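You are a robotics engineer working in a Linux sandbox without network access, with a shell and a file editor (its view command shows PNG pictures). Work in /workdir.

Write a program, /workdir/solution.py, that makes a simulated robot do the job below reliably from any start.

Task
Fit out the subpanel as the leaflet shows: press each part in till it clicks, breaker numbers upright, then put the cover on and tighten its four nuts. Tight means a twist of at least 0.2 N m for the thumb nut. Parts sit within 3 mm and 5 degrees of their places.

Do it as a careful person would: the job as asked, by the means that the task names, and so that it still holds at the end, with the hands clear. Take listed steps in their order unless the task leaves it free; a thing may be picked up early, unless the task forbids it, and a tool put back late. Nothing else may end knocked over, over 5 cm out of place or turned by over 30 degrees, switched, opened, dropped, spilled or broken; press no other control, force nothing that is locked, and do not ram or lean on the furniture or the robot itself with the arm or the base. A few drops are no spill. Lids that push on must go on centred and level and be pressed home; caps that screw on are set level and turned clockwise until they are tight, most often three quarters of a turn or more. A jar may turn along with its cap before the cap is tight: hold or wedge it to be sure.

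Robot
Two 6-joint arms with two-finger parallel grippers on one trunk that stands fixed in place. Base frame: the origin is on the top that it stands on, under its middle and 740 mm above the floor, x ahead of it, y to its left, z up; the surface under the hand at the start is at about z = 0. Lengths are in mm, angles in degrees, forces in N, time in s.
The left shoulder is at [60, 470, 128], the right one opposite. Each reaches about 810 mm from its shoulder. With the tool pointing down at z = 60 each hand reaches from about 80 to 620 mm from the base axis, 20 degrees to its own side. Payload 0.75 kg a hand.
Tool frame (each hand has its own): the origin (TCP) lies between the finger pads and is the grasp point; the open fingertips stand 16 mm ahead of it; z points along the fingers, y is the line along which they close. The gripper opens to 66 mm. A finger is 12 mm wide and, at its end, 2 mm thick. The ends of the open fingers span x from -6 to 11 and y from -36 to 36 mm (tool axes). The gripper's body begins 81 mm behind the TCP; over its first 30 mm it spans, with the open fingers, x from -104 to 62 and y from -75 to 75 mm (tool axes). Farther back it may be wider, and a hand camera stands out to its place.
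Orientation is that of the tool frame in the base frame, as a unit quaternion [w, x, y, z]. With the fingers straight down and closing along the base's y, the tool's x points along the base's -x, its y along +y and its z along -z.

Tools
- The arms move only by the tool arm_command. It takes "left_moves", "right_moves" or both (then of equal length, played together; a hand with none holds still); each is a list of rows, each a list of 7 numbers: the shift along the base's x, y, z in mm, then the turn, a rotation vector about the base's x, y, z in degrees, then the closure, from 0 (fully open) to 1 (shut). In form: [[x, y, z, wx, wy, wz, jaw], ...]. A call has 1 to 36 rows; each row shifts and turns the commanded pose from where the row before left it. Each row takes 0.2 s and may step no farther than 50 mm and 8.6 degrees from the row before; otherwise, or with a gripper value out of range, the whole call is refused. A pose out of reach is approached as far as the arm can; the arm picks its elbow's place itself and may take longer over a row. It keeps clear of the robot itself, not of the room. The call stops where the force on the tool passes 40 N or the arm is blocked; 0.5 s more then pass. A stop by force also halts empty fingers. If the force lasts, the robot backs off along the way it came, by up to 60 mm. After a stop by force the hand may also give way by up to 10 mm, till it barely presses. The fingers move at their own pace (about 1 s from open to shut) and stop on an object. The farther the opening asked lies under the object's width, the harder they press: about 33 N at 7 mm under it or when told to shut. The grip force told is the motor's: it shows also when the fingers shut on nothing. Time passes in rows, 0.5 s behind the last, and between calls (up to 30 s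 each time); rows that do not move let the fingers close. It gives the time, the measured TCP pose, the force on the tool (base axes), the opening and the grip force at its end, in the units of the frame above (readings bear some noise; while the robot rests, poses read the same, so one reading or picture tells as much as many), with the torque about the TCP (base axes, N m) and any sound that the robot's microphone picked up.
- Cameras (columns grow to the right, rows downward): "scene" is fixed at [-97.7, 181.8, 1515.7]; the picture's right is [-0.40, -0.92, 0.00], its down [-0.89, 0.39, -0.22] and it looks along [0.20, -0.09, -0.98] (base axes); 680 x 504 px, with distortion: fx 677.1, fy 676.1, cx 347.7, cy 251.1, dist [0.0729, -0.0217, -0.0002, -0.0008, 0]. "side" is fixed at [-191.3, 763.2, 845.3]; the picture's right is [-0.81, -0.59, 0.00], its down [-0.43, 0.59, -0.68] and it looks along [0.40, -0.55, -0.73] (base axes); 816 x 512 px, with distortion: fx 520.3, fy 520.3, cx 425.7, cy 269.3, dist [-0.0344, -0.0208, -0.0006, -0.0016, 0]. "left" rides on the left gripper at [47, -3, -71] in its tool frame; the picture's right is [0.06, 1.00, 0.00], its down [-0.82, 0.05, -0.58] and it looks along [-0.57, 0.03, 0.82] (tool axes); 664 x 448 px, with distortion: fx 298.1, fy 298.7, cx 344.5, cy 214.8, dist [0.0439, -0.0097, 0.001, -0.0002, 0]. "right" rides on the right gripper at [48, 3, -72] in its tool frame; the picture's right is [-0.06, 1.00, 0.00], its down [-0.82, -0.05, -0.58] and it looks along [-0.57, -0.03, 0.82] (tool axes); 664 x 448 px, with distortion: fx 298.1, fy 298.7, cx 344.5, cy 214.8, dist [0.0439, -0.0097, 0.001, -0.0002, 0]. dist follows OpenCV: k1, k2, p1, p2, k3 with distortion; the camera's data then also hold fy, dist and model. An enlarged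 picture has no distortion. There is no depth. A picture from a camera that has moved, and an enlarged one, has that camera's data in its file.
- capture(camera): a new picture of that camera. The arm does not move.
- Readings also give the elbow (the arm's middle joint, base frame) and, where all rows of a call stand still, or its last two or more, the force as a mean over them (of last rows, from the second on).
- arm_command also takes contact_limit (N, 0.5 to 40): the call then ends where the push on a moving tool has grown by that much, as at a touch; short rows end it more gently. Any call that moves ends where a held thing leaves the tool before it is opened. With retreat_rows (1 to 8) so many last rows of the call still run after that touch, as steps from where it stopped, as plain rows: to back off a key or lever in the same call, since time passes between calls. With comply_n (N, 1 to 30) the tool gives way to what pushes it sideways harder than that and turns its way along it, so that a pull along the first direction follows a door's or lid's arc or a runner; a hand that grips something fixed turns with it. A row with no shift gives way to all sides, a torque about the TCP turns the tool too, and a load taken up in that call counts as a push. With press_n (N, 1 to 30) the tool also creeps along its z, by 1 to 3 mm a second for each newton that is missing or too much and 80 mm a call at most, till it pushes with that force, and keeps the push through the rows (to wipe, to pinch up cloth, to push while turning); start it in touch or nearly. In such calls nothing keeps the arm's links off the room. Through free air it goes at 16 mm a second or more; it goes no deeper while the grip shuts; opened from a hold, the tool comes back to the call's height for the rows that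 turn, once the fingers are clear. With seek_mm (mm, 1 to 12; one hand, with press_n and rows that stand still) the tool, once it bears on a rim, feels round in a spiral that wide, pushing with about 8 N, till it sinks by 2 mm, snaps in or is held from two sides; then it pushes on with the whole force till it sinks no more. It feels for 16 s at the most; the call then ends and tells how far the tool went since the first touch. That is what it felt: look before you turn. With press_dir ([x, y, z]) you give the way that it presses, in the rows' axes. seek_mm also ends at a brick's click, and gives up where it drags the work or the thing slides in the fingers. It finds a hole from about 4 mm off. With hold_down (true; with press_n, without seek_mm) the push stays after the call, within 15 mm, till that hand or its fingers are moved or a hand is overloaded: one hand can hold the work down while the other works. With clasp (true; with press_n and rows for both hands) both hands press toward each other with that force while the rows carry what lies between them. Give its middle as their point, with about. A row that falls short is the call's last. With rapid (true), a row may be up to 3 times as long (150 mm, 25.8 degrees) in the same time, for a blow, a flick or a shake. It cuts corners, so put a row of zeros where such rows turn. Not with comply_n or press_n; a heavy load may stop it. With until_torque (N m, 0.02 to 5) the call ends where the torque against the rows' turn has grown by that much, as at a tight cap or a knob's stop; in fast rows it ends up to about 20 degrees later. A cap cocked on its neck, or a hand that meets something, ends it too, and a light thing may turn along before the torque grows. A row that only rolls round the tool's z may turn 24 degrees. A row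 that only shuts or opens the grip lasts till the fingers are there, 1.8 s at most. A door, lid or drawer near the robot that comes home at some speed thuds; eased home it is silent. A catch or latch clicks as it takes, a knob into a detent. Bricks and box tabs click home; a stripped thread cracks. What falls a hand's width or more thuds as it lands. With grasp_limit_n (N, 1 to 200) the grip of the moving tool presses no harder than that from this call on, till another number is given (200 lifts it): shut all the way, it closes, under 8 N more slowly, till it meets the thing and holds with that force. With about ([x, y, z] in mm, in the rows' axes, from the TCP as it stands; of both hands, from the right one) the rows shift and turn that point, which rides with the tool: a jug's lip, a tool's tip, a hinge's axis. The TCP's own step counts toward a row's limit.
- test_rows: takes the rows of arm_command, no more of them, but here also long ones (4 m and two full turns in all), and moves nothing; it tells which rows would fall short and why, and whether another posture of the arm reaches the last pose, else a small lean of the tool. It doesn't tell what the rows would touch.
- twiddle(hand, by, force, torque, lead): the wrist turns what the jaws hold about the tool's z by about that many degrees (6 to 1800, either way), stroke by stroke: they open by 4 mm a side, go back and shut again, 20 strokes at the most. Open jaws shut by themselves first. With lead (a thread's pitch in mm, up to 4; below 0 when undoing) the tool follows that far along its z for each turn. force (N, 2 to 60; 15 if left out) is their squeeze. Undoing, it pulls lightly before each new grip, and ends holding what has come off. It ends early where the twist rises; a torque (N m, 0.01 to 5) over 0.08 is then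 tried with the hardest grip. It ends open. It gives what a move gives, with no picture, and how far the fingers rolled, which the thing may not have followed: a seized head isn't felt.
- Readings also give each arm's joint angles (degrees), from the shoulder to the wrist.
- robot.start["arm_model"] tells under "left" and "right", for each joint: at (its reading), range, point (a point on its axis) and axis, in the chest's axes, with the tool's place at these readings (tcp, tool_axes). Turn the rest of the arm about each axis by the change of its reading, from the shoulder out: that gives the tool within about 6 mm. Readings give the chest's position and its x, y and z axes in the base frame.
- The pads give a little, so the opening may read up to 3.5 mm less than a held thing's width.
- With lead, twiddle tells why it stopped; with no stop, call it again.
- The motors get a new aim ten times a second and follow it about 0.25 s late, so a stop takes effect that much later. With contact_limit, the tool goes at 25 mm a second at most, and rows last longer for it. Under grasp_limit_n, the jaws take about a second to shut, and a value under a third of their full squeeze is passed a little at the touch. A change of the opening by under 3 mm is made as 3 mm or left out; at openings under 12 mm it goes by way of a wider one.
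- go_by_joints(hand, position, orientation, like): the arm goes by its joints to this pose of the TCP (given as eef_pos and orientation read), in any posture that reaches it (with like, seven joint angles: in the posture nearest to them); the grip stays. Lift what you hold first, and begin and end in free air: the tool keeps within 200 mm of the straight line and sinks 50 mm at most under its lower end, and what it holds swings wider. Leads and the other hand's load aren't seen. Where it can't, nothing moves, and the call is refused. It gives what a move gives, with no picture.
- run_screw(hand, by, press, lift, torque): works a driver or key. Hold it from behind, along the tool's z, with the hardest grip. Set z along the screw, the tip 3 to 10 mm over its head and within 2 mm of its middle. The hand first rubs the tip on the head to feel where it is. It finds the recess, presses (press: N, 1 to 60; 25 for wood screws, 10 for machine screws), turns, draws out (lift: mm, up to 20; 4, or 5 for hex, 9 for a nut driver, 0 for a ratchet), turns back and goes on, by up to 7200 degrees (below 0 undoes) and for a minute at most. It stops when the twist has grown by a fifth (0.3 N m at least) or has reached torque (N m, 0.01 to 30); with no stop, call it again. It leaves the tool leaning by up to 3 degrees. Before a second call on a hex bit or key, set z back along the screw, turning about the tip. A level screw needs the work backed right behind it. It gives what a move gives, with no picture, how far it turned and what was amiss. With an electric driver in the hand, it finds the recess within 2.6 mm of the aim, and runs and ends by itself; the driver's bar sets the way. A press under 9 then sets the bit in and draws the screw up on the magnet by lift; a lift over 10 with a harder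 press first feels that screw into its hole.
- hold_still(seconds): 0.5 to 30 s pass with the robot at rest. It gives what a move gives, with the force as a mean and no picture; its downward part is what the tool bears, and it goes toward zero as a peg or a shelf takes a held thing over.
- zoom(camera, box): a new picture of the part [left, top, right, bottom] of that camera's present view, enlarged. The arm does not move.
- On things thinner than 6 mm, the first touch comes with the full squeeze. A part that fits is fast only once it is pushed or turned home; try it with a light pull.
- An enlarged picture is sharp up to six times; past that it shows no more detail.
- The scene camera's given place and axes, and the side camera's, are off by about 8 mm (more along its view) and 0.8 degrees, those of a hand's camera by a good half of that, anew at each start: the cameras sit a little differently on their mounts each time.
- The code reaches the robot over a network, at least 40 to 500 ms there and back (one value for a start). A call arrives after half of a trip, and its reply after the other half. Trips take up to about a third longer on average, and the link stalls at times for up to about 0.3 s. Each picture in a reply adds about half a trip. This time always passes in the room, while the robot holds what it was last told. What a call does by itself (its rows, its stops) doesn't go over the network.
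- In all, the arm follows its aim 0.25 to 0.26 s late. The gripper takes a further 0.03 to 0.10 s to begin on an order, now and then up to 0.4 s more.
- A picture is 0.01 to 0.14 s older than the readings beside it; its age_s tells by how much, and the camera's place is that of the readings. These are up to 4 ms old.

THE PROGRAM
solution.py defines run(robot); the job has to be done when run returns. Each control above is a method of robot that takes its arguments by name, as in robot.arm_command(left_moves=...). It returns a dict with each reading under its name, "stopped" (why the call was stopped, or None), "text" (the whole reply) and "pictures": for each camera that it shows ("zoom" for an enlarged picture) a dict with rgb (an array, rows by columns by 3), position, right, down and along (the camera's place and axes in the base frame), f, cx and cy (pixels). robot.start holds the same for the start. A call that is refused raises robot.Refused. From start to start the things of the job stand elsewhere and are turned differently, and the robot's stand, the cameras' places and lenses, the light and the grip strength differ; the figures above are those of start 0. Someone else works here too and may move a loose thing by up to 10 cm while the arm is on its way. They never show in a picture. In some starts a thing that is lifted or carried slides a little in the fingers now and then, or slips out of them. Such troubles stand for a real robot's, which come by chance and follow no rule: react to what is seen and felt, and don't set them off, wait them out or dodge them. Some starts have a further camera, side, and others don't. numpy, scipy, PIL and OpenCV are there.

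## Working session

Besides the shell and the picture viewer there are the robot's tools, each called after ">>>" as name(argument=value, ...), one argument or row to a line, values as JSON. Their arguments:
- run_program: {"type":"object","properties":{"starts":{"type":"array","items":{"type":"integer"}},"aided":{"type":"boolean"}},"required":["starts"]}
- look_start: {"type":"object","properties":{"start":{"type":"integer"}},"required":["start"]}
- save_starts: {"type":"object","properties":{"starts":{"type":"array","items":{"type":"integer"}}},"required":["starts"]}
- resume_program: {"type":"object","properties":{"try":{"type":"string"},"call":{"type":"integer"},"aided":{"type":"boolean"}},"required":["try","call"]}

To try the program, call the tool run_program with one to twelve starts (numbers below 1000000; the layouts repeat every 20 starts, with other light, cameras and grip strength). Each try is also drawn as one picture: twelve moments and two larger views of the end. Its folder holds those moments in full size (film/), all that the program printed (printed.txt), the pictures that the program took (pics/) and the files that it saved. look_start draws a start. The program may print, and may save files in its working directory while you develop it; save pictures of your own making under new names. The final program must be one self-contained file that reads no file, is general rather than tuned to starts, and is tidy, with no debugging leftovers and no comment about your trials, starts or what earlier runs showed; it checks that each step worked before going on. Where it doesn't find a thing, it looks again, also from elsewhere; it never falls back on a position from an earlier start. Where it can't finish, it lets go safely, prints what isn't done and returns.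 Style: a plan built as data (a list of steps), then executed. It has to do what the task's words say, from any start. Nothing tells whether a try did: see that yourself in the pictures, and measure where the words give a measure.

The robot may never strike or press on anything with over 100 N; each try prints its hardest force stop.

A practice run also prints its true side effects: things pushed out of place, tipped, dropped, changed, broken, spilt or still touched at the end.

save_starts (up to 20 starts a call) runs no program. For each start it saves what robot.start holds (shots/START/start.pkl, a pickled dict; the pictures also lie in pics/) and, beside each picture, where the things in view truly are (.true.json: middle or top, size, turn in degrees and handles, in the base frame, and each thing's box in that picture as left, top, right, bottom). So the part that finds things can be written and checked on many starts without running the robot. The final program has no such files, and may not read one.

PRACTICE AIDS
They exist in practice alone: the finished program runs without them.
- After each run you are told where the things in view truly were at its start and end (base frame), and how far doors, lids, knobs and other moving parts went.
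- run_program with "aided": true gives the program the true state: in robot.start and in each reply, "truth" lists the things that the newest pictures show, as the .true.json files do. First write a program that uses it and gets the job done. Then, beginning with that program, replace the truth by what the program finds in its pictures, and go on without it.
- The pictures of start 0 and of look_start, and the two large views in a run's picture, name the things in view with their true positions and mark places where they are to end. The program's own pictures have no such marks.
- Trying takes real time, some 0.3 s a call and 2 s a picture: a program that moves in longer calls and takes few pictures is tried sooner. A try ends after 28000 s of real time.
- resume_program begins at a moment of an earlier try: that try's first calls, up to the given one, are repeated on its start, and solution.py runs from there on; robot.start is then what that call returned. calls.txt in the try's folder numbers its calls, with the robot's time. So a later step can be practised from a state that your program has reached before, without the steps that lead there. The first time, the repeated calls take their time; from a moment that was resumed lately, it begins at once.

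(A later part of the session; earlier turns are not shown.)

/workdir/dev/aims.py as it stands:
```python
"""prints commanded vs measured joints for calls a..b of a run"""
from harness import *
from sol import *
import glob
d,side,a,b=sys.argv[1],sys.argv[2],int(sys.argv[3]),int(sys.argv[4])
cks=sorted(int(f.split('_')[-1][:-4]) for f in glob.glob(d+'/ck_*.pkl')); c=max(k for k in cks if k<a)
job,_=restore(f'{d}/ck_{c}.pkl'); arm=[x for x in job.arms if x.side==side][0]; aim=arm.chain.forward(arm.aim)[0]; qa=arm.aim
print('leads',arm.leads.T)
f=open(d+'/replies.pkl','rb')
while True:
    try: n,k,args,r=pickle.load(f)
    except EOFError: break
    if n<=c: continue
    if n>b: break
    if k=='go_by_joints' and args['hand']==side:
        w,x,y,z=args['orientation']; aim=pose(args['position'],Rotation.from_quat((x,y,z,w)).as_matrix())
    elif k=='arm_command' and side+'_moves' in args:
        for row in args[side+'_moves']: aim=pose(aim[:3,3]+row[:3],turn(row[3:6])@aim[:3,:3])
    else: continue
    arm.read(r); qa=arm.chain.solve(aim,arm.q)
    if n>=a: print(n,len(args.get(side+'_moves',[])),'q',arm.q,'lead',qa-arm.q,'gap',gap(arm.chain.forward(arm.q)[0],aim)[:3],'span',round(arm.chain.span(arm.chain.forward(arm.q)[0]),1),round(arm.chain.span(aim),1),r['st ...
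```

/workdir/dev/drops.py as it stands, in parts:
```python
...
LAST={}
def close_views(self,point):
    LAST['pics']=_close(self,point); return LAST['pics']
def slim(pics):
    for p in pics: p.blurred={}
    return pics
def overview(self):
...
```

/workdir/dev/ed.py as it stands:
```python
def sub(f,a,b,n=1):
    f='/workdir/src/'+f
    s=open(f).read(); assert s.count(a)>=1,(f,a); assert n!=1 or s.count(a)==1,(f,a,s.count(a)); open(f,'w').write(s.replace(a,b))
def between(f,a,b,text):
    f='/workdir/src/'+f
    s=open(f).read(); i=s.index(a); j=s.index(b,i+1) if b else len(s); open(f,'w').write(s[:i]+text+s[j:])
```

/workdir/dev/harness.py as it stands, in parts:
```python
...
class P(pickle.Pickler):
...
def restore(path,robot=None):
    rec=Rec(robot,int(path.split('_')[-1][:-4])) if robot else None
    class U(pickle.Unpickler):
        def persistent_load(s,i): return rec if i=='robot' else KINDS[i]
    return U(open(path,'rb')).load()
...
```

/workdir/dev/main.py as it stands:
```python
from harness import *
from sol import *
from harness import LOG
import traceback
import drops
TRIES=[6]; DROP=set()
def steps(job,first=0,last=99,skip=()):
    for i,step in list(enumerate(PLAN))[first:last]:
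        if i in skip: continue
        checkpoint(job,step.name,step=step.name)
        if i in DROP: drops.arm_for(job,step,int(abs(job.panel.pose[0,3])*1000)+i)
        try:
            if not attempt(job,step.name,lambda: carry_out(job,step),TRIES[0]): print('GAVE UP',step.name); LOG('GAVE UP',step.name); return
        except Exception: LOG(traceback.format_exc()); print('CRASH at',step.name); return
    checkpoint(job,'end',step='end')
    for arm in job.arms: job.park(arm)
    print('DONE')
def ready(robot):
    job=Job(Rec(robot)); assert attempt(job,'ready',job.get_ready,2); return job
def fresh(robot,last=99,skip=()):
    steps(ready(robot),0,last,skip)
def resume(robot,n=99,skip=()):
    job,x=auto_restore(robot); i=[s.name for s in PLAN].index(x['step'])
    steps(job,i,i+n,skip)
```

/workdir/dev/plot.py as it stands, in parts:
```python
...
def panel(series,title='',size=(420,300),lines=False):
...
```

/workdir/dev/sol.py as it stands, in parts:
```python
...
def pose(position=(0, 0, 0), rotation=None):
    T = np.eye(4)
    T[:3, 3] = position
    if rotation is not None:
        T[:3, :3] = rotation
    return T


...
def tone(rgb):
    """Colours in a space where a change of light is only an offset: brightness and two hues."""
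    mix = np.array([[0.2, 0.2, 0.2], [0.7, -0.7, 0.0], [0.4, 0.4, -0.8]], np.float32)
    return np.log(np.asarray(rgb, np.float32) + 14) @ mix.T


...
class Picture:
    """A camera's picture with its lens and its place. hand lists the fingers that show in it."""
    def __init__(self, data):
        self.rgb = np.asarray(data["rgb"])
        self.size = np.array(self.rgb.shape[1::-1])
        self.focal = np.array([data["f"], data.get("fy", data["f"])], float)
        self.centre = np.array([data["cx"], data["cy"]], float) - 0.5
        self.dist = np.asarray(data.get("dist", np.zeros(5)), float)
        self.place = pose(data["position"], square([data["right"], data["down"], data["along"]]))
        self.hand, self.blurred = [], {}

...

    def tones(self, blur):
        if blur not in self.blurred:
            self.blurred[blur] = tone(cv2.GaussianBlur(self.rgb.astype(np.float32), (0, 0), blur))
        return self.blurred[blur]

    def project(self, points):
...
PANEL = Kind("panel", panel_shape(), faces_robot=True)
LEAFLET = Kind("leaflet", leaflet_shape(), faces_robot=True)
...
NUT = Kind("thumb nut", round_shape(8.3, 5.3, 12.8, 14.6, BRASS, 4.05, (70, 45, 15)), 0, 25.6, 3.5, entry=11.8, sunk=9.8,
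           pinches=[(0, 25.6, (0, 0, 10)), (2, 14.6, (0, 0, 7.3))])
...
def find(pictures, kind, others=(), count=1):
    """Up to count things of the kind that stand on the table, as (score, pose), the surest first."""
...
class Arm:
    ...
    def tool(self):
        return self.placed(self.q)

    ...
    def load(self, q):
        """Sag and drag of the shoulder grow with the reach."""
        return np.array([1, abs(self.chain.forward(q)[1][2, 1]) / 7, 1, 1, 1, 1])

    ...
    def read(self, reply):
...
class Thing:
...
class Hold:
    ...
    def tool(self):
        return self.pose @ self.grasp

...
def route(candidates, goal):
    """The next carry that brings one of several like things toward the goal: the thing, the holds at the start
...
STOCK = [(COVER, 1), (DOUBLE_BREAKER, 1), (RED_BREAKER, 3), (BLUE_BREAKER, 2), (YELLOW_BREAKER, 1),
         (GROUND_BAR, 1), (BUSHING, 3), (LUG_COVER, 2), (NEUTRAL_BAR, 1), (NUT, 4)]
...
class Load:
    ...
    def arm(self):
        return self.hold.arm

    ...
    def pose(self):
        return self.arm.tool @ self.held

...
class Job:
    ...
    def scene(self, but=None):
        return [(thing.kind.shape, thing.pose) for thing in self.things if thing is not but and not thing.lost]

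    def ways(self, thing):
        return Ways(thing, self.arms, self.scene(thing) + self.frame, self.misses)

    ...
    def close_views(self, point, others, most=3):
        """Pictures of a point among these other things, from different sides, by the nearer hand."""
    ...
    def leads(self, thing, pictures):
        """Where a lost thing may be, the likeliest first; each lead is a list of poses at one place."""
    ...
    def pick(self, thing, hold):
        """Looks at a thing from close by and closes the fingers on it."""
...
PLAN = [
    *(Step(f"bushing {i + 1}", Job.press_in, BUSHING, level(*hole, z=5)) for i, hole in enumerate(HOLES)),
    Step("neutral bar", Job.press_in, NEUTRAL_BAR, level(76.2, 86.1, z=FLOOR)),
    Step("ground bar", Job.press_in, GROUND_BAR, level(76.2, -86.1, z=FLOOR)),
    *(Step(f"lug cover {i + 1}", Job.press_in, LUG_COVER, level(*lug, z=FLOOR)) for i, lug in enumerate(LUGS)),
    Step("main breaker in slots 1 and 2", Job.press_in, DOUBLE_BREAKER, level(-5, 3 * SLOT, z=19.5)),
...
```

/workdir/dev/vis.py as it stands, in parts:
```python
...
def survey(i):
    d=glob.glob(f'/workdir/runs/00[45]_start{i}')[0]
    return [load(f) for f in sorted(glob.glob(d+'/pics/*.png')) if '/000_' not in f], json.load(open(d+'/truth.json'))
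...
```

```bash
cd /workdir && cat dev/t_find.py; cat > dev/t_route.py <<'E'
from harness import *
from sol import *
import vis
def build(k):
    class R: start=pickle.load(open(f'/workdir/shots/{k}/start.pkl','rb'))
    job=Job(R); f=f'/tmp/things_{k}.pkl'
    if os.path.exists(f): job.things=restore(f)
    else:
        pics=[Picture(p) for p in vis.survey(k)[0]]
        for kind in (PANEL,LEAFLET): job.things+=[Thing(kind,T,True) for s,T in find(pics,kind,job.scene())]
        for kind,count in STOCK: job.things+=[Thing(kind,T) for s,T in find(pics,kind,job.scene(),count)]
        with open(f,'wb') as o: P(o).dump(job.things)
    job.panel=job.things[0]; return job
if __name__=='__main__':
  for k in map(int,sys.argv[1:]):
    job=build(k); line=f'{k} {job.panel.pose[:2,3].round()}'; t0=time.time()
    for step in PLAN:
        things=[t for t in job.things if t.kind is step.kind and not t.fitted]; seat=job.panel.pose@step.seat; line+=' | '+step.kind.name[:2]
        for _ in range(3):
            hop=route([job.ways(t) for t in things],seat)
            if not hop: line+=' NONE'; break
            th,a,b,last=hop; th.pose=b.pose; things=[th]
            line+=f' {a.arm.side[0].upper()}{np.degrees(np.arccos(-.99999*a.tool[2,2])):.0f}'+(f'({a.cost+b.cost:.0f})' if a.cost+b.cost>9 else '')
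            if last: th.fitted=True; break
    print(line,round(time.time()-t0),flush=True)
E
(python dev/t_route.py $(seq 0 9) > /tmp/r0.txt 2>&1 & python dev/t_route.py $(seq 10 19) > /tmp/r1.txt 2>&1; wait); cat /tmp/r0.txt /tmp/r1.txt
```

```text
import sys,time
from vis import survey,save,grid,ortho
from sol import *
KINDS=[(PANEL,1),(LEAFLET,1),(COVER,1),(DOUBLE_BREAKER,1),(RED_BREAKER,3),(BLUE_BREAKER,2),(YELLOW_BREAKER,1),(GROUND_BAR,1),(BUSHING,3),(LUG_COVER,2),(NEUTRAL_BAR,1),(NUT,4)]
for i in map(int,sys.argv[1:]):
    ps,truth=survey(i); pics=[Picture(p) for p in ps]; t0=time.time(); known=[]; line=f'{i}:'
    for kind,n in KINDS:
        f=find(pics,kind,known,n+1)
        tr=[t for t in truth if t["name"].replace("panel ","").replace("cable ","")==kind.name]
        line+=f' {kind.name.replace(" ","")[:6]}['
        for k,(s,T) in enumerate(f[:n+1]):
            ok=''
            if tr and k<n and kind is not NUT:
                t=min(tr,key=lambda t:np.hypot(*(T[:2,3]-t['centre'][:2]))); d=np.hypot(*(T[:2,3]-t['centre'][:2]))
                a=(yaw_of(T)-t['yaw']-90+(90 if kind.period==180 else 0)*0) if 'yaw' in t else 0
                if kind.period: a=(a+kind.period/2)%kind.period-kind.period/2
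                ok='X' if d>35 else ('R%d'%a if kind.period and abs(a)>6 else '')
            line+=f'{"|" if k==n else " " if k else ""}{s*100:.0f}{ok}'
        line+=']'
        known+=[(kind.shape,T) for s,T in f[:n]]
    print(line,round(time.time()-t0))
Still running in the background as job /tmp/bash_jobs.1000/e4ec8d97943c (pid 6444).
```

```bash
cat /tmp/r0.txt /tmp/r1.txt; ps aux | grep t_route | head -3
```

```text
0 [294. 100.] | bu L16(17) | bu R0(11) | bu R8 | ne R0 L0 | gr R0 | lu R0 L0 | lu R16 | do R0 L0 | re R0 L0 | bl R16 | ye R8 | re R0(14) | re R0 | bl R0 | co L0 | th L0 | th L16 | th L0 | th L0 24
1 [ 336. -166.] | bu R0 | bu R0 | bu R0 | ne R0 | gr R0 | lu R0 | lu R0 | do R0 | re R0 | bl R0 | ye R0(17) | re R0 | re R0 | bl R0 | co R34 | th L0 | th L0 R0 | th L0 R8 | th L24 R0 23
2 [338.  70.] | bu R0 L0 | bu R0 | bu R8 | ne R0 L0 | gr R0 | lu R0 L0 | lu R16 | do R0 L0 | re R0 L0 | bl R16 | ye R8 | re R0 | re R0 | bl R0 | co L0 | th L0 | th L0 R0 | th L0 | th L0 34
3 [332.  91.] | bu R0 L0 | bu R8 | bu R8 | ne R0 L0 | gr R8 | lu R0 L0 | lu R16 | do R0 L0 | re L8(11) | bl R16(12) | ye L0 | re R8 | re R0 | bl R0 | co L0 | th L0 | th L0 R0 | th L0 | th L0 35
4 [285. 116.] | bu R0 L0 | bu R16 | bu R0 | ne R0 L0 | gr R0 | lu R0 L0 | lu R16 | do R0 L0 | re L16(10) | bl L8(11) | ye L8(10) | re R8 | re R0 | bl R0 | co L0 | th L0 | th L8 | th L0 | th L0 28
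5 [323.  97.] | bu R0 L0 | bu R8 | bu R0 | ne R0 L0 | gr R8 | lu R0 L0 | lu R16 | do R0 L0 | re L0(10) | bl L16(11) | ye L0 | re R8 | re R0 | bl R0 | co L0 | th L0 | th L0 R0 | th L0 | th L0 35
6 [322.  25.] | bu R16 | bu R0 | bu R0 | ne R0 L0 | gr R0 | lu R8(9) | lu R0 | do R16 | re R8 | bl R0 | ye R0 | re R0 | re R16(18) | bl R0 | co L0 | th L0 | th L0 R0 | th L0 | th L16 27
7 [354.  70.] | bu R0 L0 | bu R0 | bu R0 | ne R0 L0 | gr R0 | lu R0 L0 | lu R16 | do R0 L0 | re R0 L0 | bl R16 | ye R8 | re R0(14) | re R0 | bl R0 | co L0 | th L0 | th L0 R0 | th L0 | th L0 38
10 [315.  44.] | bu R16(12) | bu R0 | bu R0(12) | ne R0 L0 | gr R0 | lu R16 | lu R8 | do R0 L0 | re R16 | bl R8 | ye R0 | re R0 | re R8 | bl R0 | co L0 | th L0 | th L0 R0 | th L0 | th L8 27
11 [307.  95.] | bu R0 L0 | bu R8 | bu R0 | ne R0 L0 | gr R0 | lu R0 L0 | lu R16 | do R0 L0 | re L0(9) | bl R16 | ye R8 | re R0(14) | re R0 | bl R0 | co L0 | th L0 | th L16 | th L0 | th L0 29
12 [352.  28.] | bu R16(12) | bu R0 | bu R0 | ne R0 L0 | gr R0 | lu R16 | lu R8 | do R0 L0 | re R16 | bl R8 | ye R0 | re R0 | re R0 | bl R0 | co L0 | th L0 | th L0 R0 | th L0 | th L16 28
13 [339. 160.] | bu L16 | bu R0 L0 | bu R8 | ne R0 L0 | gr R0 L0 | lu R0 L0 | lu R0 L0 | do R0 L0 | re L0(11) | bl L8(9) | ye L0 | re L8(11) | re R16 | bl R8(14) | co L0 | th L0 | th L8 | th L0 | th L0(9) 25
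14 [295. 113.] | bu R0 L0 | bu R16 | bu R0 | ne R0 L0 | gr R0 | lu R0 L0 | lu R16 | do R0 L0 | re L8(10) | bl L8(11) | ye L8(10) | re R8 | re R0 | bl R0 | co L0 | th L0 | th L8 | th L0 | th L0 30
15 [327.  39.] | bu R16(12) | bu R0 | bu R0 | ne R0 L0 | gr R0 | lu R16 | lu R8 | do R0 L0 | re R16 | bl R8 | ye R0 | re R0 | re R0 | bl R0 | co L0 | th L0 | th L0 R0 | th L0 | th L8(16) 29
16 [340.  69.] | bu R0 L0 | bu R0 | bu R0 | ne R0 L0 | gr R0 | lu R0 L0 | lu R16 | do R0 L0 | re R0 L0 | bl R16 | ye R8 | re R0 | re R0 | bl R0 | co L0 | th L0 | th L0 R0 | th L0 | th L0 41
17 [277. 113.] | bu R0 L0 | bu R16 | bu R0 | ne R0(22) L0(12) | gr R0 | lu R0 L0 | lu R16 | do R0 L0 | re L16(12) | bl L16(10) | ye L0 | re R8 | re R0 | bl R0 | co L0 | th L0 | th L8 | th L0 | th L0 23
agent     6472  0.0  0.0   4320  2608 ?        S    15:00   0:00 grep t_route
```

```bash
cd /workdir && free -m; sleep 100; cat /tmp/r0.txt /tmp/r1.txt | grep -E "^(8|9|18|19) "; for s in 0 1 2 3 4 5 6 7 8 9; do stat -c "%n %w %y" runs/025_start$s/log.txt; done | cut -c1-120; grep -c . dev/drops.py
```

```text
               total        used        free      shared  buff/cache   available
Mem:            3984         864        2892          13         460        3120
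Swap:              0           0           0
8 [341.  40.] | bu R0 L0 | bu R0 | bu R0 | ne R0 L0 | gr R0 | lu R16 | lu R8 | do R0 L0 | re R16 | bl R8 | ye R0 | re R0 | re R0 | bl R0 | co L0 | th L0 | th L0 R0 | th L0 | th L8 34
18 [320.  55.] | bu R0 L0 | bu R0 | bu R0 | ne R0 L0 | gr R0 | lu R16 | lu R8 | do R0 L0 | re R16 | bl R8 | ye R0 | re R0 | re R0 | bl R0 | co L0 | th L0 | th L0 R0 | th L0 | th L0 27
19 [351. 133.] | bu L16(13) | bu R0 L0 | bu R0 | ne R0 L0 | gr R16 | lu R0 L0 | lu R0 L0 | do R0 L0 | re L0(10) | bl L16(10) | ye L0 | re R16(12) | re R16 | bl R8 | co L0 | th L0 | th L16 | th L0 | th L0 20
runs/025_start0/log.txt 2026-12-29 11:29:44.481871206 +0000 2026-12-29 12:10:43.963975980 +0000
runs/025_start1/log.txt 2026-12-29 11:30:27.197869287 +0000 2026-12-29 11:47:54.457822256 +0000
runs/025_start2/log.txt 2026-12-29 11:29:44.657871198 +0000 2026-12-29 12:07:52.435630237 +0000
runs/025_start3/log.txt 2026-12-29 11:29:45.768865762 +0000 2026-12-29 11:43:28.489834200 +0000
runs/025_start4/log.txt 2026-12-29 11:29:46.144044555 +0000 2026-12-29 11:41:14.937840198 +0000
runs/025_start5/log.txt 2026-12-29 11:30:03.349870358 +0000 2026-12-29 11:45:51.897827760 +0000
runs/025_start6/log.txt 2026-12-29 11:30:26.369869324 +0000 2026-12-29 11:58:12.377794506 +0000
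runs/025_start7/log.txt 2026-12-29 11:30:08.061870147 +0000 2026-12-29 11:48:17.565821218 +0000
runs/025_start8/log.txt 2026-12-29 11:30:08.557870124 +0000 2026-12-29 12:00:10.425789204 +0000
runs/025_start9/log.txt 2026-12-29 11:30:07.973870151 +0000 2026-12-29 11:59:26.561791174 +0000
57
```

```bash
cd /workdir && python - <<'E'
import sys; sys.path.insert(0,'dev')
from ed import *
sub('a_geo.py','self.hand, self.blurred = [], {}','self.hand = []')
sub('a_geo.py','''    def tones(self, blur):
        if blur not in self.blurred:
            self.blurred[blur] = tone(cv2.GaussianBlur(self.rgb.astype(np.float32), (0, 0), blur))
        return self.blurred[blur]
''','''    @lru_cache(14)
    def tones(self, blur):
        return tone(cv2.GaussianBlur(self.rgb.astype(np.float32), (0, 0), blur))
''')
E
python src/build.py; sed -i '/p.blurred={}/d' dev/harness.py; python - <<'E'
s=open('/workdir/dev/drops.py').read()
s=s.replace("    for p in pics: p.blurred={}\n","").replace("def close_views(self,point):\n    LAST['pics']=_close(self,point); return LAST['pics']","def close_views(self,*a):\n    LAST['pics']=_close(self,*a); return LAST['pics']")
open('/workdir/dev/drops.py','w').write(s)
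E
cat > /tmp/t.py <<'E'
import sys; sys.path.insert(0,'dev')
from harness import *
from sol import *
import resource,vis
def m(s): print(s,resource.getrusage(0).ru_maxrss//1024,round(time.time()-t0))
t0=time.time(); m('import')
job,pics=restore('runs/027_start14/look_93.pkl') if os.path.exists('runs/027_start14/look_93.pkl') else 0
for p in pics+job.first_pictures: p.__dict__.pop('blurred',None)
print([p.size for p in pics]); m('load')
class R: start=pickle.load(open('shots/14/start.pkl','rb'))
job.frame=Job(R).frame; job.first_scene=job.first_scene+job.frame
f=find(pics,PANEL); m('find panel')
f=find(pics,NUT,job.scene(),4); m('find nut')
th=[t for t in job.things if t.lost][0]
g=next(job.leads(th,pics)); m('leads')
E
ls runs/027_start14/look*; python /tmp/t.py; rm -f log.txt
```

```text
runs/027_start14/look_1003.pkl
runs/027_start14/look_307.pkl
runs/027_start14/look_427.pkl
runs/027_start14/look_800.pkl
runs/027_start14/look_838.pkl
runs/027_start14/look_874.pkl
runs/027_start14/look_93.pkl
import 91 0
[array([680, 504]), array([680, 507]), array([680, 507]), array([680, 507]), array([680, 507]), array([680, 507]), array([680, 507]), array([680, 507]), array([680, 507])]
load 109 0
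find panel 181 3
find nut 222 5
leads 281 10
```

```bash
cd /workdir && rm -f runs/027_start*/ck_*.pkl runs/02[0-6]*/ck_*.pkl && cat > solution.py <<'E'
import sys; sys.path.insert(0,'/workdir/dev')
import main
def run(robot):
    main.TRIES[0]=5
    main.fresh(robot)
E
```

```text
(no output)
```

>>> run_program(
  starts=[30,31,32,33,34,35,36,37,38,39],
)

```text
start 30: the program ran to its end; ended at 1489 s after 801 calls; force stops 0; side effects: none; picture: runs/029_start30/film.png
truly, at the start (base frame, mm): panel cover middle [316.0, 433.0, 13.0], turned -81.0 degrees; cable bushing middle [450.0, -141.0, 11.0], turned -88.0 degrees; cable bushing middle [508.0, -257.0, 11.0], turned -95.0 degrees; cable bushing middle [514.0, -320.0, 11.0], turned -77.0 degrees; neutral bar middle [264.0, -301.0, 13.0], turned -16.0 degrees; ground bar middle [372.0, -403.0, 13.0], turned -14.0 degrees; lug cover middle [460.0, -345.0, 12.0], turned -83.0 degrees; lug cover middle [585.0, -342.0, 12.0], turned -53.0 degrees; double breaker middle [380.0, -297.0, 35.0], turned -76.0 degrees; red breaker middle [140.0, -317.0, 35.0], turned -63.0 degrees; blue breaker middle [379.0, -213.0, 35.0], turned -94.0 degrees; yellow breaker middle [153.0, -83.0, 35.0], turned -88.0 degrees; red breaker middle [172.0, -146.0, 35.0], turned -106.0 degrees; red breaker middle [183.0, -220.0, 35.0], turned -77.0 degrees; blue breaker middle [373.0, -157.0, 35.0], turned -111.0 degrees; thumb nut middle [535.0, 292.0, 8.0], turned -93.0 degrees
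truly, at the end (base frame, mm): panel cover middle [339.0, 51.0, 81.0], turned -90.0 degrees; cable bushing middle [258.0, -25.0, 16.0], turned -159.0 degrees; cable bushing middle [258.0, 50.0, 16.0], turned -83.0 degrees; cable bushing middle [258.0, 125.0, 16.0], turned 26.0 degrees; neutral bar middle [416.0, 136.0, 27.0], turned -90.0 degrees; ground bar middle [416.0, -36.0, 27.0], turned 90.0 degrees; lug cover middle [416.0, 29.0, 26.0], turned -42.0 degrees; lug cover middle [416.0, 71.0, 26.0], turned 61.0 degrees; double breaker middle [335.0, 129.0, 55.0], turned -90.0 degrees; red breaker middle [335.0, -16.0, 55.0], turned -90.0 degrees; blue breaker middle [335.0, -42.0, 55.0], turned -89.0 degrees; yellow breaker middle [335.0, 37.0, 55.0], turned -90.0 degrees; red breaker middle [335.0, 90.0, 55.0], turned -90.0 degrees; red breaker middle [335.0, 11.0, 55.0], turned -90.0 degrees; blue breaker middle [335.0, 64.0, 56.0], turned -90.0 degrees; thumb nut middle [236.0, -84.0, 78.0], turned -140.0 degrees
DONE

start 31: the program ran to its end; ended at 2058 s after 795 calls; force stops 0; side effects: none; picture: runs/029_start31/film.png
truly, at the start (base frame, mm): panel cover middle [290.0, 440.0, 13.0], turned -84.0 degrees; cable bushing middle [385.0, -114.0, 11.0], turned -81.0 degrees; cable bushing middle [455.0, -176.0, 11.0], turned -90.0 degrees; cable bushing middle [503.0, -236.0, 11.0], turned -71.0 degrees; neutral bar middle [216.0, -371.0, 13.0], turned -2.0 degrees; ground bar middle [329.0, -364.0, 13.0], turned -25.0 degrees; lug cover middle [466.0, -318.0, 12.0], turned -87.0 degrees; lug cover middle [424.0, -326.0, 12.0], turned -93.0 degrees; double breaker middle [327.0, -261.0, 35.0], turned -121.0 degrees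; red breaker middle [108.0, -184.0, 35.0], turned -54.0 degrees; blue breaker middle [306.0, -157.0, 35.0], turned -91.0 degrees; yellow breaker middle [205.0, -112.0, 35.0], turned -109.0 degrees; red breaker middle [205.0, -251.0, 35.0], turned -80.0 degrees; red breaker middle [99.0, -49.0, 35.0], turned -121.0 degrees; blue breaker middle [305.0, -103.0, 35.0], turned -91.0 degrees; thumb nut middle [460.0, 342.0, 8.0], turned -102.0 degrees
truly, at the end (base frame, mm): panel cover middle [321.0, 420.0, 13.0], turned -85.0 degrees; cable bushing middle [208.0, 25.0, 16.0], turned -98.0 degrees; cable bushing middle [208.0, 100.0, 16.0], turned -131.0 degrees; cable bushing middle [208.0, 175.0, 16.0], turned -106.0 degrees; neutral bar middle [366.0, 186.0, 27.0], turned 90.0 degrees; ground bar middle [366.0, 14.0, 27.0], turned 90.0 degrees; lug cover middle [366.0, 79.0, 26.0], turned -55.0 degrees; lug cover middle [366.0, 121.0, 26.0], turned -126.0 degrees; double breaker middle [285.0, 179.0, 55.0], turned -91.0 degrees; red breaker middle [285.0, 34.0, 55.0], turned -90.0 degrees; blue breaker middle [285.0, 8.0, 55.0], turned -89.0 degrees; yellow breaker middle [285.0, 87.0, 55.0], turned -90.0 degrees; red breaker middle [285.0, 61.0, 55.0], turned -90.0 degrees; red breaker middle [285.0, 140.0, 55.0], turned -89.0 degrees; blue breaker middle [285.0, 113.0, 55.0], turned -89.0 degrees; thumb nut middle [460.0, 342.0, 8.0], turned -102.0 degrees
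ground bar: the fingers missed the ground bar
cover: the left hand lost what it held
cover: no cover in sight
cover: no cover in sight
cover: no cover in sight
cover: no cover in sight
GAVE UP cover

start 32: the program ran to its end; ended at 1646 s after 807 calls; force stops 0; side effects: none; picture: runs/029_start32/film.png
truly, at the start (base frame, mm): panel cover middle [319.0, 413.0, 13.0], turned -77.0 degrees; cable bushing middle [541.0, -161.0, 11.0], turned -115.0 degrees; cable bushing middle [463.0, -161.0, 11.0], turned -81.0 degrees; cable bushing middle [557.0, -224.0, 11.0], turned -85.0 degrees; neutral bar middle [226.0, -303.0, 13.0], turned 7.0 degrees; ground bar middle [265.0, -389.0, 13.0], turned 18.0 degrees; lug cover middle [512.0, -290.0, 12.0], turned -75.0 degrees; lug cover middle [457.0, -287.0, 12.0], turned -67.0 degrees; double breaker middle [366.0, -281.0, 35.0], turned -92.0 degrees; red breaker middle [136.0, -309.0, 35.0], turned -55.0 degrees; blue breaker middle [376.0, -213.0, 35.0], turned -101.0 degrees; yellow breaker middle [227.0, -149.0, 35.0], turned -95.0 degrees; red breaker middle [123.0, -145.0, 35.0], turned -100.0 degrees; red breaker middle [269.0, -247.0, 35.0], turned -100.0 degrees; blue breaker middle [355.0, -152.0, 35.0], turned -83.0 degrees; thumb nut middle [502.0, 224.0, 8.0], turned -96.0 degrees
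truly, at the end (base frame, mm): panel cover middle [339.0, 51.0, 81.0], turned -90.0 degrees; cable bushing middle [258.0, -25.0, 16.0], turned -96.0 degrees; cable bushing middle [258.0, 125.0, 16.0], turned 13.0 degrees; neutral bar middle [416.0, 136.0, 27.0], turned 90.0 degrees; ground bar middle [416.0, -36.0, 27.0], turned 90.0 degrees; lug cover middle [416.0, 29.0, 26.0], turned -59.0 degrees; lug cover middle [416.0, 71.0, 26.0], turned 40.0 degrees; double breaker middle [335.0, 129.0, 55.0], turned -90.0 degrees; red breaker middle [335.0, -16.0, 55.0], turned -90.0 degrees; blue breaker middle [335.0, 63.0, 55.0], turned -90.0 degrees; yellow breaker middle [335.0, 37.0, 55.0], turned -90.0 degrees; red breaker middle [335.0, 90.0, 55.0], turned -91.0 degrees; red breaker middle [335.0, 10.0, 55.0], turned -90.0 degrees; blue breaker middle [335.0, -42.0, 55.0], turned -89.0 degrees; thumb nut middle [444.0, -84.0, 78.0], turned 145.0 degrees; thumb nut middle [444.0, 184.0, 78.0], turned 163.0 degrees
bushing 3: the bushing has slid too far in the fingers
DONE

start 33: the program ran to its end; ended at 1859 s after 1023 calls; force stops 0; side effects: none; picture: runs/029_start33/film.png
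truly, at the start (base frame, mm): panel cover middle [306.0, 506.0, 13.0], turned -85.0 degrees; cable bushing middle [499.0, -16.0, 11.0], turned -84.0 degrees; cable bushing middle [476.0, -78.0, 11.0], turned -57.0 degrees; cable bushing middle [554.0, -136.0, 11.0], turned -112.0 degrees; neutral bar middle [136.0, -267.0, 13.0], turned -1.0 degrees; ground bar middle [241.0, -266.0, 13.0], turned -37.0 degrees; lug cover middle [526.0, -189.0, 12.0], turned -60.0 degrees; lug cover middle [385.0, -323.0, 12.0], turned -90.0 degrees; double breaker middle [368.0, -214.0, 35.0], turned -98.0 degrees; red breaker middle [133.0, -117.0, 35.0], turned -73.0 degrees; blue breaker middle [349.0, -121.0, 35.0], turned -119.0 degrees; yellow breaker middle [226.0, -45.0, 35.0], turned -117.0 degrees; red breaker middle [263.0, -193.0, 35.0], turned -88.0 degrees; red breaker middle [232.0, -124.0, 35.0], turned -102.0 degrees; blue breaker middle [353.0, -51.0, 35.0], turned -86.0 degrees; thumb nut middle [502.0, 368.0, 8.0], turned -95.0 degrees
truly, at the end (base frame, mm): panel cover middle [339.0, 151.0, 81.0], turned -90.0 degrees; neutral bar middle [416.0, 236.0, 27.0], turned -90.0 degrees; ground bar middle [416.0, 64.0, 27.0], turned -90.0 degrees; lug cover middle [416.0, 171.0, 26.0], turned 97.0 degrees; lug cover middle [416.0, 129.0, 26.0], turned 29.0 degrees; double breaker middle [335.0, 229.0, 55.0], turned -91.0 degrees; red breaker middle [335.0, 190.0, 55.0], turned -90.0 degrees; blue breaker middle [335.0, 58.0, 55.0], turned -90.0 degrees; yellow breaker middle [335.0, 137.0, 55.0], turned -89.0 degrees; red breaker middle [335.0, 84.0, 55.0], turned -90.0 degrees; red breaker middle [335.0, 111.0, 55.0], turned -90.0 degrees; blue breaker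 middle [335.0, 163.0, 55.0], turned -90.0 degrees; thumb nut middle [444.0, 16.0, 78.0], turned -142.0 degrees; thumb nut middle [444.0, 284.0, 78.0], turned -161.0 degrees; thumb nut middle [236.0, 16.0, 78.0], turned 131.0 degrees; thumb nut middle [236.0, 284.0, 78.0], turned -161.0 degrees
lug cover 1: the left hand lost what it held
thumb nut 1: the left hand lost what it held
DONE

start 34: the program ran to its end; ended at 1853 s after 917 calls; force stops 0; side effects: none; picture: runs/029_start34/film.png
truly, at the start (base frame, mm): panel cover middle [287.0, 436.0, 13.0], turned -96.0 degrees; cable bushing middle [436.0, -118.0, 11.0], turned -97.0 degrees; cable bushing middle [426.0, -189.0, 11.0], turned -72.0 degrees; cable bushing middle [421.0, -248.0, 11.0], turned -104.0 degrees; neutral bar middle [182.0, -364.0, 13.0], turned 32.0 degrees; ground bar middle [297.0, -333.0, 13.0], turned -21.0 degrees; lug cover middle [409.0, -298.0, 12.0], turned -101.0 degrees; lug cover middle [453.0, -351.0, 12.0], turned -57.0 degrees; double breaker middle [309.0, -238.0, 35.0], turned -96.0 degrees; red breaker middle [198.0, -283.0, 35.0], turned -92.0 degrees; blue breaker middle [297.0, -156.0, 35.0], turned -96.0 degrees; yellow breaker middle [203.0, -115.0, 35.0], turned -96.0 degrees; red breaker middle [89.0, -134.0, 35.0], turned -122.0 degrees; red breaker middle [203.0, -218.0, 35.0], turned -72.0 degrees; blue breaker middle [300.0, -99.0, 35.0], turned -84.0 degrees; thumb nut middle [541.0, 288.0, 8.0], turned -91.0 degrees
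truly, at the end (base frame, mm): panel cover middle [291.0, 101.0, 81.0], turned -90.0 degrees; cable bushing middle [208.0, 25.0, 16.0], turned -171.0 degrees; cable bushing middle [208.0, 100.0, 16.0], turned -114.0 degrees; cable bushing middle [208.0, 175.0, 16.0], turned -114.0 degrees; neutral bar middle [366.0, 186.0, 27.0], turned 90.0 degrees; ground bar middle [366.0, 14.0, 27.0], turned 90.0 degrees; lug cover middle [366.0, 121.0, 26.0], turned -128.0 degrees; lug cover middle [366.0, 79.0, 26.0], turned -13.0 degrees; double breaker middle [285.0, 179.0, 55.0], turned -90.0 degrees; red breaker middle [285.0, 35.0, 55.0], turned -90.0 degrees; blue breaker middle [285.0, 114.0, 56.0], turned -90.0 degrees; yellow breaker middle [285.0, 87.0, 55.0], turned -90.0 degrees; red breaker middle [285.0, 140.0, 55.0], turned -90.0 degrees; red breaker middle [285.0, 60.0, 55.0], turned -90.0 degrees; blue breaker middle [285.0, 8.0, 55.0], turned -90.0 degrees; thumb nut middle [186.0, -34.0, 78.0], turned -168.0 degrees
DONE

start 35: the program ran to its end; ended at 1967 s after 1097 calls; force stops 1, the hardest at 45 N; side effects: none; picture: runs/029_start35/film.png
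truly, at the start (base frame, mm): panel cover middle [280.0, 375.0, 13.0], turned -90.0 degrees; cable bushing middle [479.0, -164.0, 11.0], turned -69.0 degrees; cable bushing middle [540.0, -166.0, 11.0], turned -93.0 degrees; cable bushing middle [481.0, -294.0, 11.0], turned -56.0 degrees; neutral bar middle [246.0, -373.0, 13.0], turned -9.0 degrees; ground bar middle [329.0, -415.0, 13.0], turned 22.0 degrees; lug cover middle [556.0, -311.0, 12.0], turned -78.0 degrees; lug cover middle [539.0, -380.0, 12.0], turned -85.0 degrees; double breaker middle [361.0, -297.0, 35.0], turned -89.0 degrees; red breaker middle [153.0, -329.0, 35.0], turned -101.0 degrees; blue breaker middle [378.0, -229.0, 35.0], turned -81.0 degrees; yellow breaker middle [165.0, -132.0, 35.0], turned -84.0 degrees; red breaker middle [271.0, -165.0, 35.0], turned -87.0 degrees; red breaker middle [165.0, -215.0, 35.0], turned -59.0 degrees; blue breaker middle [379.0, -175.0, 35.0], turned -91.0 degrees; thumb nut middle [509.0, 162.0, 8.0], turned -67.0 degrees
truly, at the end (base frame, mm): panel cover middle [340.0, 51.0, 81.0], turned -90.0 degrees; cable bushing middle [258.0, 50.0, 16.0], turned -85.0 degrees; neutral bar middle [416.0, 136.0, 27.0], turned 90.0 degrees; ground bar middle [416.0, -36.0, 27.0], turned 90.0 degrees; lug cover middle [416.0, 29.0, 26.0], turned -45.0 degrees; lug cover middle [416.0, 71.0, 26.0], turned 35.0 degrees; double breaker middle [335.0, 129.0, 55.0], turned -90.0 degrees; red breaker middle [335.0, 11.0, 55.0], turned -90.0 degrees; blue breaker middle [335.0, -42.0, 55.0], turned -90.0 degrees; yellow breaker middle [335.0, 37.0, 55.0], turned -91.0 degrees; red breaker middle [335.0, 90.0, 55.0], turned -90.0 degrees; red breaker middle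 [335.0, -16.0, 55.0], turned -89.0 degrees; blue breaker middle [335.0, 63.0, 55.0], turned -90.0 degrees; thumb nut middle [444.0, 184.0, 78.0], turned 53.0 degrees; thumb nut middle [444.0, -84.0, 78.0], turned 148.0 degrees; thumb nut middle [236.0, -84.0, 78.0], turned -81.0 degrees
thumb nut 1: the thumb nut does not go into its place
DONE

start 36: the program ran to its end; ended at 664 s after 337 calls; force stops 8, the hardest at 44 N; side effects: none; picture: runs/029_start36/film.png
truly, at the start (base frame, mm): panel cover middle [325.0, 408.0, 13.0], turned -103.0 degrees; cable bushing middle [499.0, -150.0, 11.0], turned -128.0 degrees; cable bushing middle [513.0, -236.0, 11.0], turned -106.0 degrees; cable bushing middle [491.0, -294.0, 11.0], turned -69.0 degrees; neutral bar middle [272.0, -395.0, 13.0], turned 23.0 degrees; ground bar middle [392.0, -407.0, 13.0], turned 9.0 degrees; lug cover middle [358.0, -355.0, 12.0], turned -60.0 degrees; lug cover middle [514.0, -387.0, 12.0], turned -96.0 degrees; double breaker middle [376.0, -288.0, 35.0], turned -85.0 degrees; red breaker middle [201.0, -328.0, 35.0], turned -71.0 degrees; blue breaker middle [377.0, -209.0, 35.0], turned -82.0 degrees; yellow breaker middle [149.0, -147.0, 35.0], turned -83.0 degrees; red breaker middle [130.0, -231.0, 35.0], turned -74.0 degrees; red breaker middle [241.0, -249.0, 35.0], turned -126.0 degrees; blue breaker middle [377.0, -157.0, 35.0], turned -86.0 degrees; thumb nut middle [529.0, 221.0, 8.0], turned -101.0 degrees
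truly, at the end (base frame, mm): panel cover middle [325.0, 408.0, 13.0], turned -103.0 degrees; cable bushing middle [258.0, 50.0, 16.0], turned 173.0 degrees; cable bushing middle [258.0, -25.0, 16.0], turned 171.0 degrees; cable bushing middle [258.0, 125.0, 16.0], turned 69.0 degrees; neutral bar middle [416.0, 138.0, 30.0], turned 90.0 degrees; ground bar middle [392.0, -407.0, 13.0], turned 9.0 degrees; lug cover middle [358.0, -355.0, 12.0], turned -60.0 degrees; lug cover middle [514.0, -387.0, 12.0], turned -96.0 degrees; double breaker middle [376.0, -288.0, 35.0], turned -85.0 degrees; red breaker middle [201.0, -328.0, 35.0], turned -71.0 degrees; blue breaker middle [377.0, -209.0, 35.0], turned -82.0 degrees; yellow breaker middle [150.0, -151.0, 35.0], turned -83.0 degrees; red breaker middle [130.0, -231.0, 35.0], turned -74.0 degrees; red breaker middle [241.0, -249.0, 35.0], turned -126.0 degrees; blue breaker middle [377.0, -157.0, 35.0], turned -86.0 degrees; thumb nut middle [529.0, 221.0, 8.0], turned -101.0 degrees
neutral bar: the left hand lost what it held
neutral bar: the neutral bar did not click
neutral bar: the neutral bar did not click
neutral bar: the neutral bar did not click
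neutral bar: the neutral bar did not click
GAVE UP neutral bar

start 37: the program ran to its end; ended at 1663 s after 866 calls; force stops 0; side effects: none; picture: runs/029_start37/film.png
truly, at the start (base frame, mm): panel cover middle [293.0, 484.0, 13.0], turned -84.0 degrees; cable bushing middle [404.0, -120.0, 11.0], turned -115.0 degrees; cable bushing middle [383.0, -175.0, 11.0], turned -104.0 degrees; cable bushing middle [504.0, -232.0, 11.0], turned -56.0 degrees; neutral bar middle [170.0, -316.0, 13.0], turned -3.0 degrees; ground bar middle [283.0, -326.0, 13.0], turned 15.0 degrees; lug cover middle [472.0, -313.0, 12.0], turned -98.0 degrees; lug cover middle [348.0, -318.0, 12.0], turned -125.0 degrees; double breaker middle [320.0, -250.0, 35.0], turned -92.0 degrees; red breaker middle [132.0, -272.0, 35.0], turned -98.0 degrees; blue breaker middle [309.0, -183.0, 35.0], turned -107.0 degrees; yellow breaker middle [142.0, -78.0, 35.0], turned -107.0 degrees; red breaker middle [76.0, -173.0, 35.0], turned -122.0 degrees; red breaker middle [207.0, -171.0, 35.0], turned -107.0 degrees; blue breaker middle [326.0, -106.0, 35.0], turned -88.0 degrees; thumb nut middle [456.0, 353.0, 8.0], turned -81.0 degrees
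truly, at the end (base frame, mm): panel cover middle [291.0, 100.0, 81.0], turned -90.0 degrees; cable bushing middle [208.0, 100.0, 16.0], turned 49.0 degrees; cable bushing middle [208.0, 175.0, 16.0], turned -154.0 degrees; cable bushing middle [208.0, 25.0, 16.0], turned -90.0 degrees; neutral bar middle [366.0, 186.0, 27.0], turned 90.0 degrees; ground bar middle [366.0, 14.0, 27.0], turned 90.0 degrees; lug cover middle [366.0, 121.0, 26.0], turned -143.0 degrees; lug cover middle [366.0, 79.0, 26.0], turned -129.0 degrees; double breaker middle [285.0, 179.0, 55.0], turned -89.0 degrees; red breaker middle [285.0, 140.0, 55.0], turned -89.0 degrees; blue breaker middle [285.0, 113.0, 55.0], turned -89.0 degrees; yellow breaker middle [285.0, 87.0, 55.0], turned -90.0 degrees; red breaker middle [285.0, 34.0, 55.0], turned -89.0 degrees; red breaker middle [285.0, 60.0, 55.0], turned -90.0 degrees; blue breaker middle [285.0, 8.0, 55.0], turned -90.0 degrees; thumb nut middle [394.0, 234.0, 78.0], turned -101.0 degrees
bushing 2: the fingers missed the bushing
thumb nut 2: the fingers missed the thumb nut
thumb nut 2: the thumb nut is not on its stud
thumb nut 2: the thumb nut is not on its stud
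DONE

start 38: the program ran to its end; ended at 1692 s after 885 calls; force stops 0; side effects: none; picture: runs/029_start38/film.png
truly, at the start (base frame, mm): panel cover middle [306.0, 408.0, 13.0], turned -102.0 degrees; cable bushing middle [476.0, -152.0, 11.0], turned -79.0 degrees; cable bushing middle [531.0, -180.0, 11.0], turned -115.0 degrees; cable bushing middle [549.0, -274.0, 11.0], turned -76.0 degrees; neutral bar middle [208.0, -413.0, 13.0], turned -3.0 degrees; ground bar middle [339.0, -382.0, 13.0], turned 13.0 degrees; lug cover middle [503.0, -370.0, 12.0], turned -120.0 degrees; lug cover middle [341.0, -426.0, 12.0], turned -95.0 degrees; double breaker middle [383.0, -310.0, 35.0], turned -93.0 degrees; red breaker middle [158.0, -349.0, 35.0], turned -120.0 degrees; blue breaker middle [376.0, -235.0, 35.0], turned -74.0 degrees; yellow breaker middle [199.0, -158.0, 35.0], turned -82.0 degrees; red breaker middle [269.0, -283.0, 35.0], turned -61.0 degrees; red breaker middle [268.0, -218.0, 35.0], turned -95.0 degrees; blue breaker middle [374.0, -166.0, 35.0], turned -86.0 degrees; thumb nut middle [498.0, 261.0, 8.0], turned -64.0 degrees
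truly, at the end (base frame, mm): panel cover middle [339.0, 51.0, 81.0], turned -90.0 degrees; cable bushing middle [258.0, -25.0, 16.0], turned -158.0 degrees; cable bushing middle [258.0, 125.0, 16.0], turned 22.0 degrees; cable bushing middle [258.0, 50.0, 16.0], turned -114.0 degrees; neutral bar middle [416.0, 136.0, 27.0], turned 90.0 degrees; ground bar middle [416.0, -36.0, 27.0], turned 90.0 degrees; lug cover middle [416.0, 71.0, 26.0], turned 18.0 degrees; lug cover middle [416.0, 29.0, 26.0], turned 124.0 degrees; double breaker middle [335.0, 129.0, 55.0], turned -89.0 degrees; red breaker middle [335.0, 10.0, 55.0], turned -90.0 degrees; blue breaker middle [335.0, -42.0, 55.0], turned -90.0 degrees; yellow breaker middle [335.0, 37.0, 55.0], turned -90.0 degrees; red breaker middle [335.0, -16.0, 55.0], turned -90.0 degrees; red breaker middle [335.0, 90.0, 55.0], turned -90.0 degrees; blue breaker middle [335.0, 64.0, 56.0], turned -90.0 degrees; thumb nut middle [236.0, -84.0, 78.0], turned -76.0 degrees
red breaker in slot 3: the right hand lost what it held
thumb nut 3: the left hand lost what it held
thumb nut 3: left hand out of reach, approached as far as the arm can: row 17 (row 17: the arm can't take that pose from this posture; short by 13.0 mm and 7.0 degrees)
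DONE

start 39: the program ran to its end; ended at 1650 s after 826 calls; force stops 0; side effects: none; picture: runs/029_start39/film.png
truly, at the start (base frame, mm): panel cover middle [306.0, 526.0, 13.0], turned -101.0 degrees; cable bushing middle [509.0, 41.0, 11.0], turned -107.0 degrees; cable bushing middle [446.0, -68.0, 11.0], turned -108.0 degrees; cable bushing middle [513.0, -160.0, 11.0], turned -117.0 degrees; neutral bar middle [178.0, -289.0, 13.0], turned 20.0 degrees; ground bar middle [351.0, -264.0, 13.0], turned 1.0 degrees; lug cover middle [511.0, -251.0, 12.0], turned -76.0 degrees; lug cover middle [578.0, -247.0, 12.0], turned -97.0 degrees; double breaker middle [359.0, -184.0, 35.0], turned -106.0 degrees; red breaker middle [200.0, -225.0, 35.0], turned -104.0 degrees; blue breaker middle [349.0, -103.0, 35.0], turned -92.0 degrees; yellow breaker middle [132.0, -29.0, 35.0], turned -107.0 degrees; red breaker middle [253.0, -170.0, 35.0], turned -82.0 degrees; red breaker middle [239.0, -58.0, 35.0], turned -123.0 degrees; blue breaker middle [362.0, -45.0, 35.0], turned -98.0 degrees; thumb nut middle [533.0, 374.0, 8.0], turned -95.0 degrees
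truly, at the end (base frame, mm): panel cover middle [340.0, 151.0, 81.0], turned -90.0 degrees; cable bushing middle [258.0, 225.0, 16.0], turned 52.0 degrees; cable bushing middle [258.0, 75.0, 16.0], turned -116.0 degrees; cable bushing middle [258.0, 150.0, 16.0], turned -11.0 degrees; neutral bar middle [416.0, 236.0, 27.0], turned 90.0 degrees; ground bar middle [416.0, 64.0, 27.0], turned -90.0 degrees; lug cover middle [416.0, 171.0, 26.0], turned 62.0 degrees; lug cover middle [416.0, 129.0, 26.0], turned 63.0 degrees; double breaker middle [335.0, 229.0, 55.0], turned -90.0 degrees; red breaker middle [335.0, 110.0, 55.0], turned -90.0 degrees; blue breaker middle [335.0, 58.0, 55.0], turned -89.0 degrees; yellow breaker middle [335.0, 137.0, 55.0], turned -91.0 degrees; red breaker middle [335.0, 84.0, 55.0], turned -89.0 degrees; red breaker middle [335.0, 190.0, 55.0], turned -90.0 degrees; blue breaker middle [335.0, 163.0, 55.0], turned -89.0 degrees; thumb nut middle [533.0, 374.0, 8.0], turned -95.0 degrees
neutral bar: the fingers missed the neutral bar
neutral bar: left hand out of reach, approached as far as the arm can: row 2 (row 2: the arm can't take that pose from this posture; short by 17.0 mm and 3.0 degrees)
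thumb nut 2: the fingers missed the thumb nut
thumb nut 2: the fingers missed the thumb nut
thumb nut 2: the fingers missed the thumb nut
thumb nut 2: the fingers missed the thumb nut
thumb nut 2: the fingers missed the thumb nut
GAVE UP thumb nut 2
```

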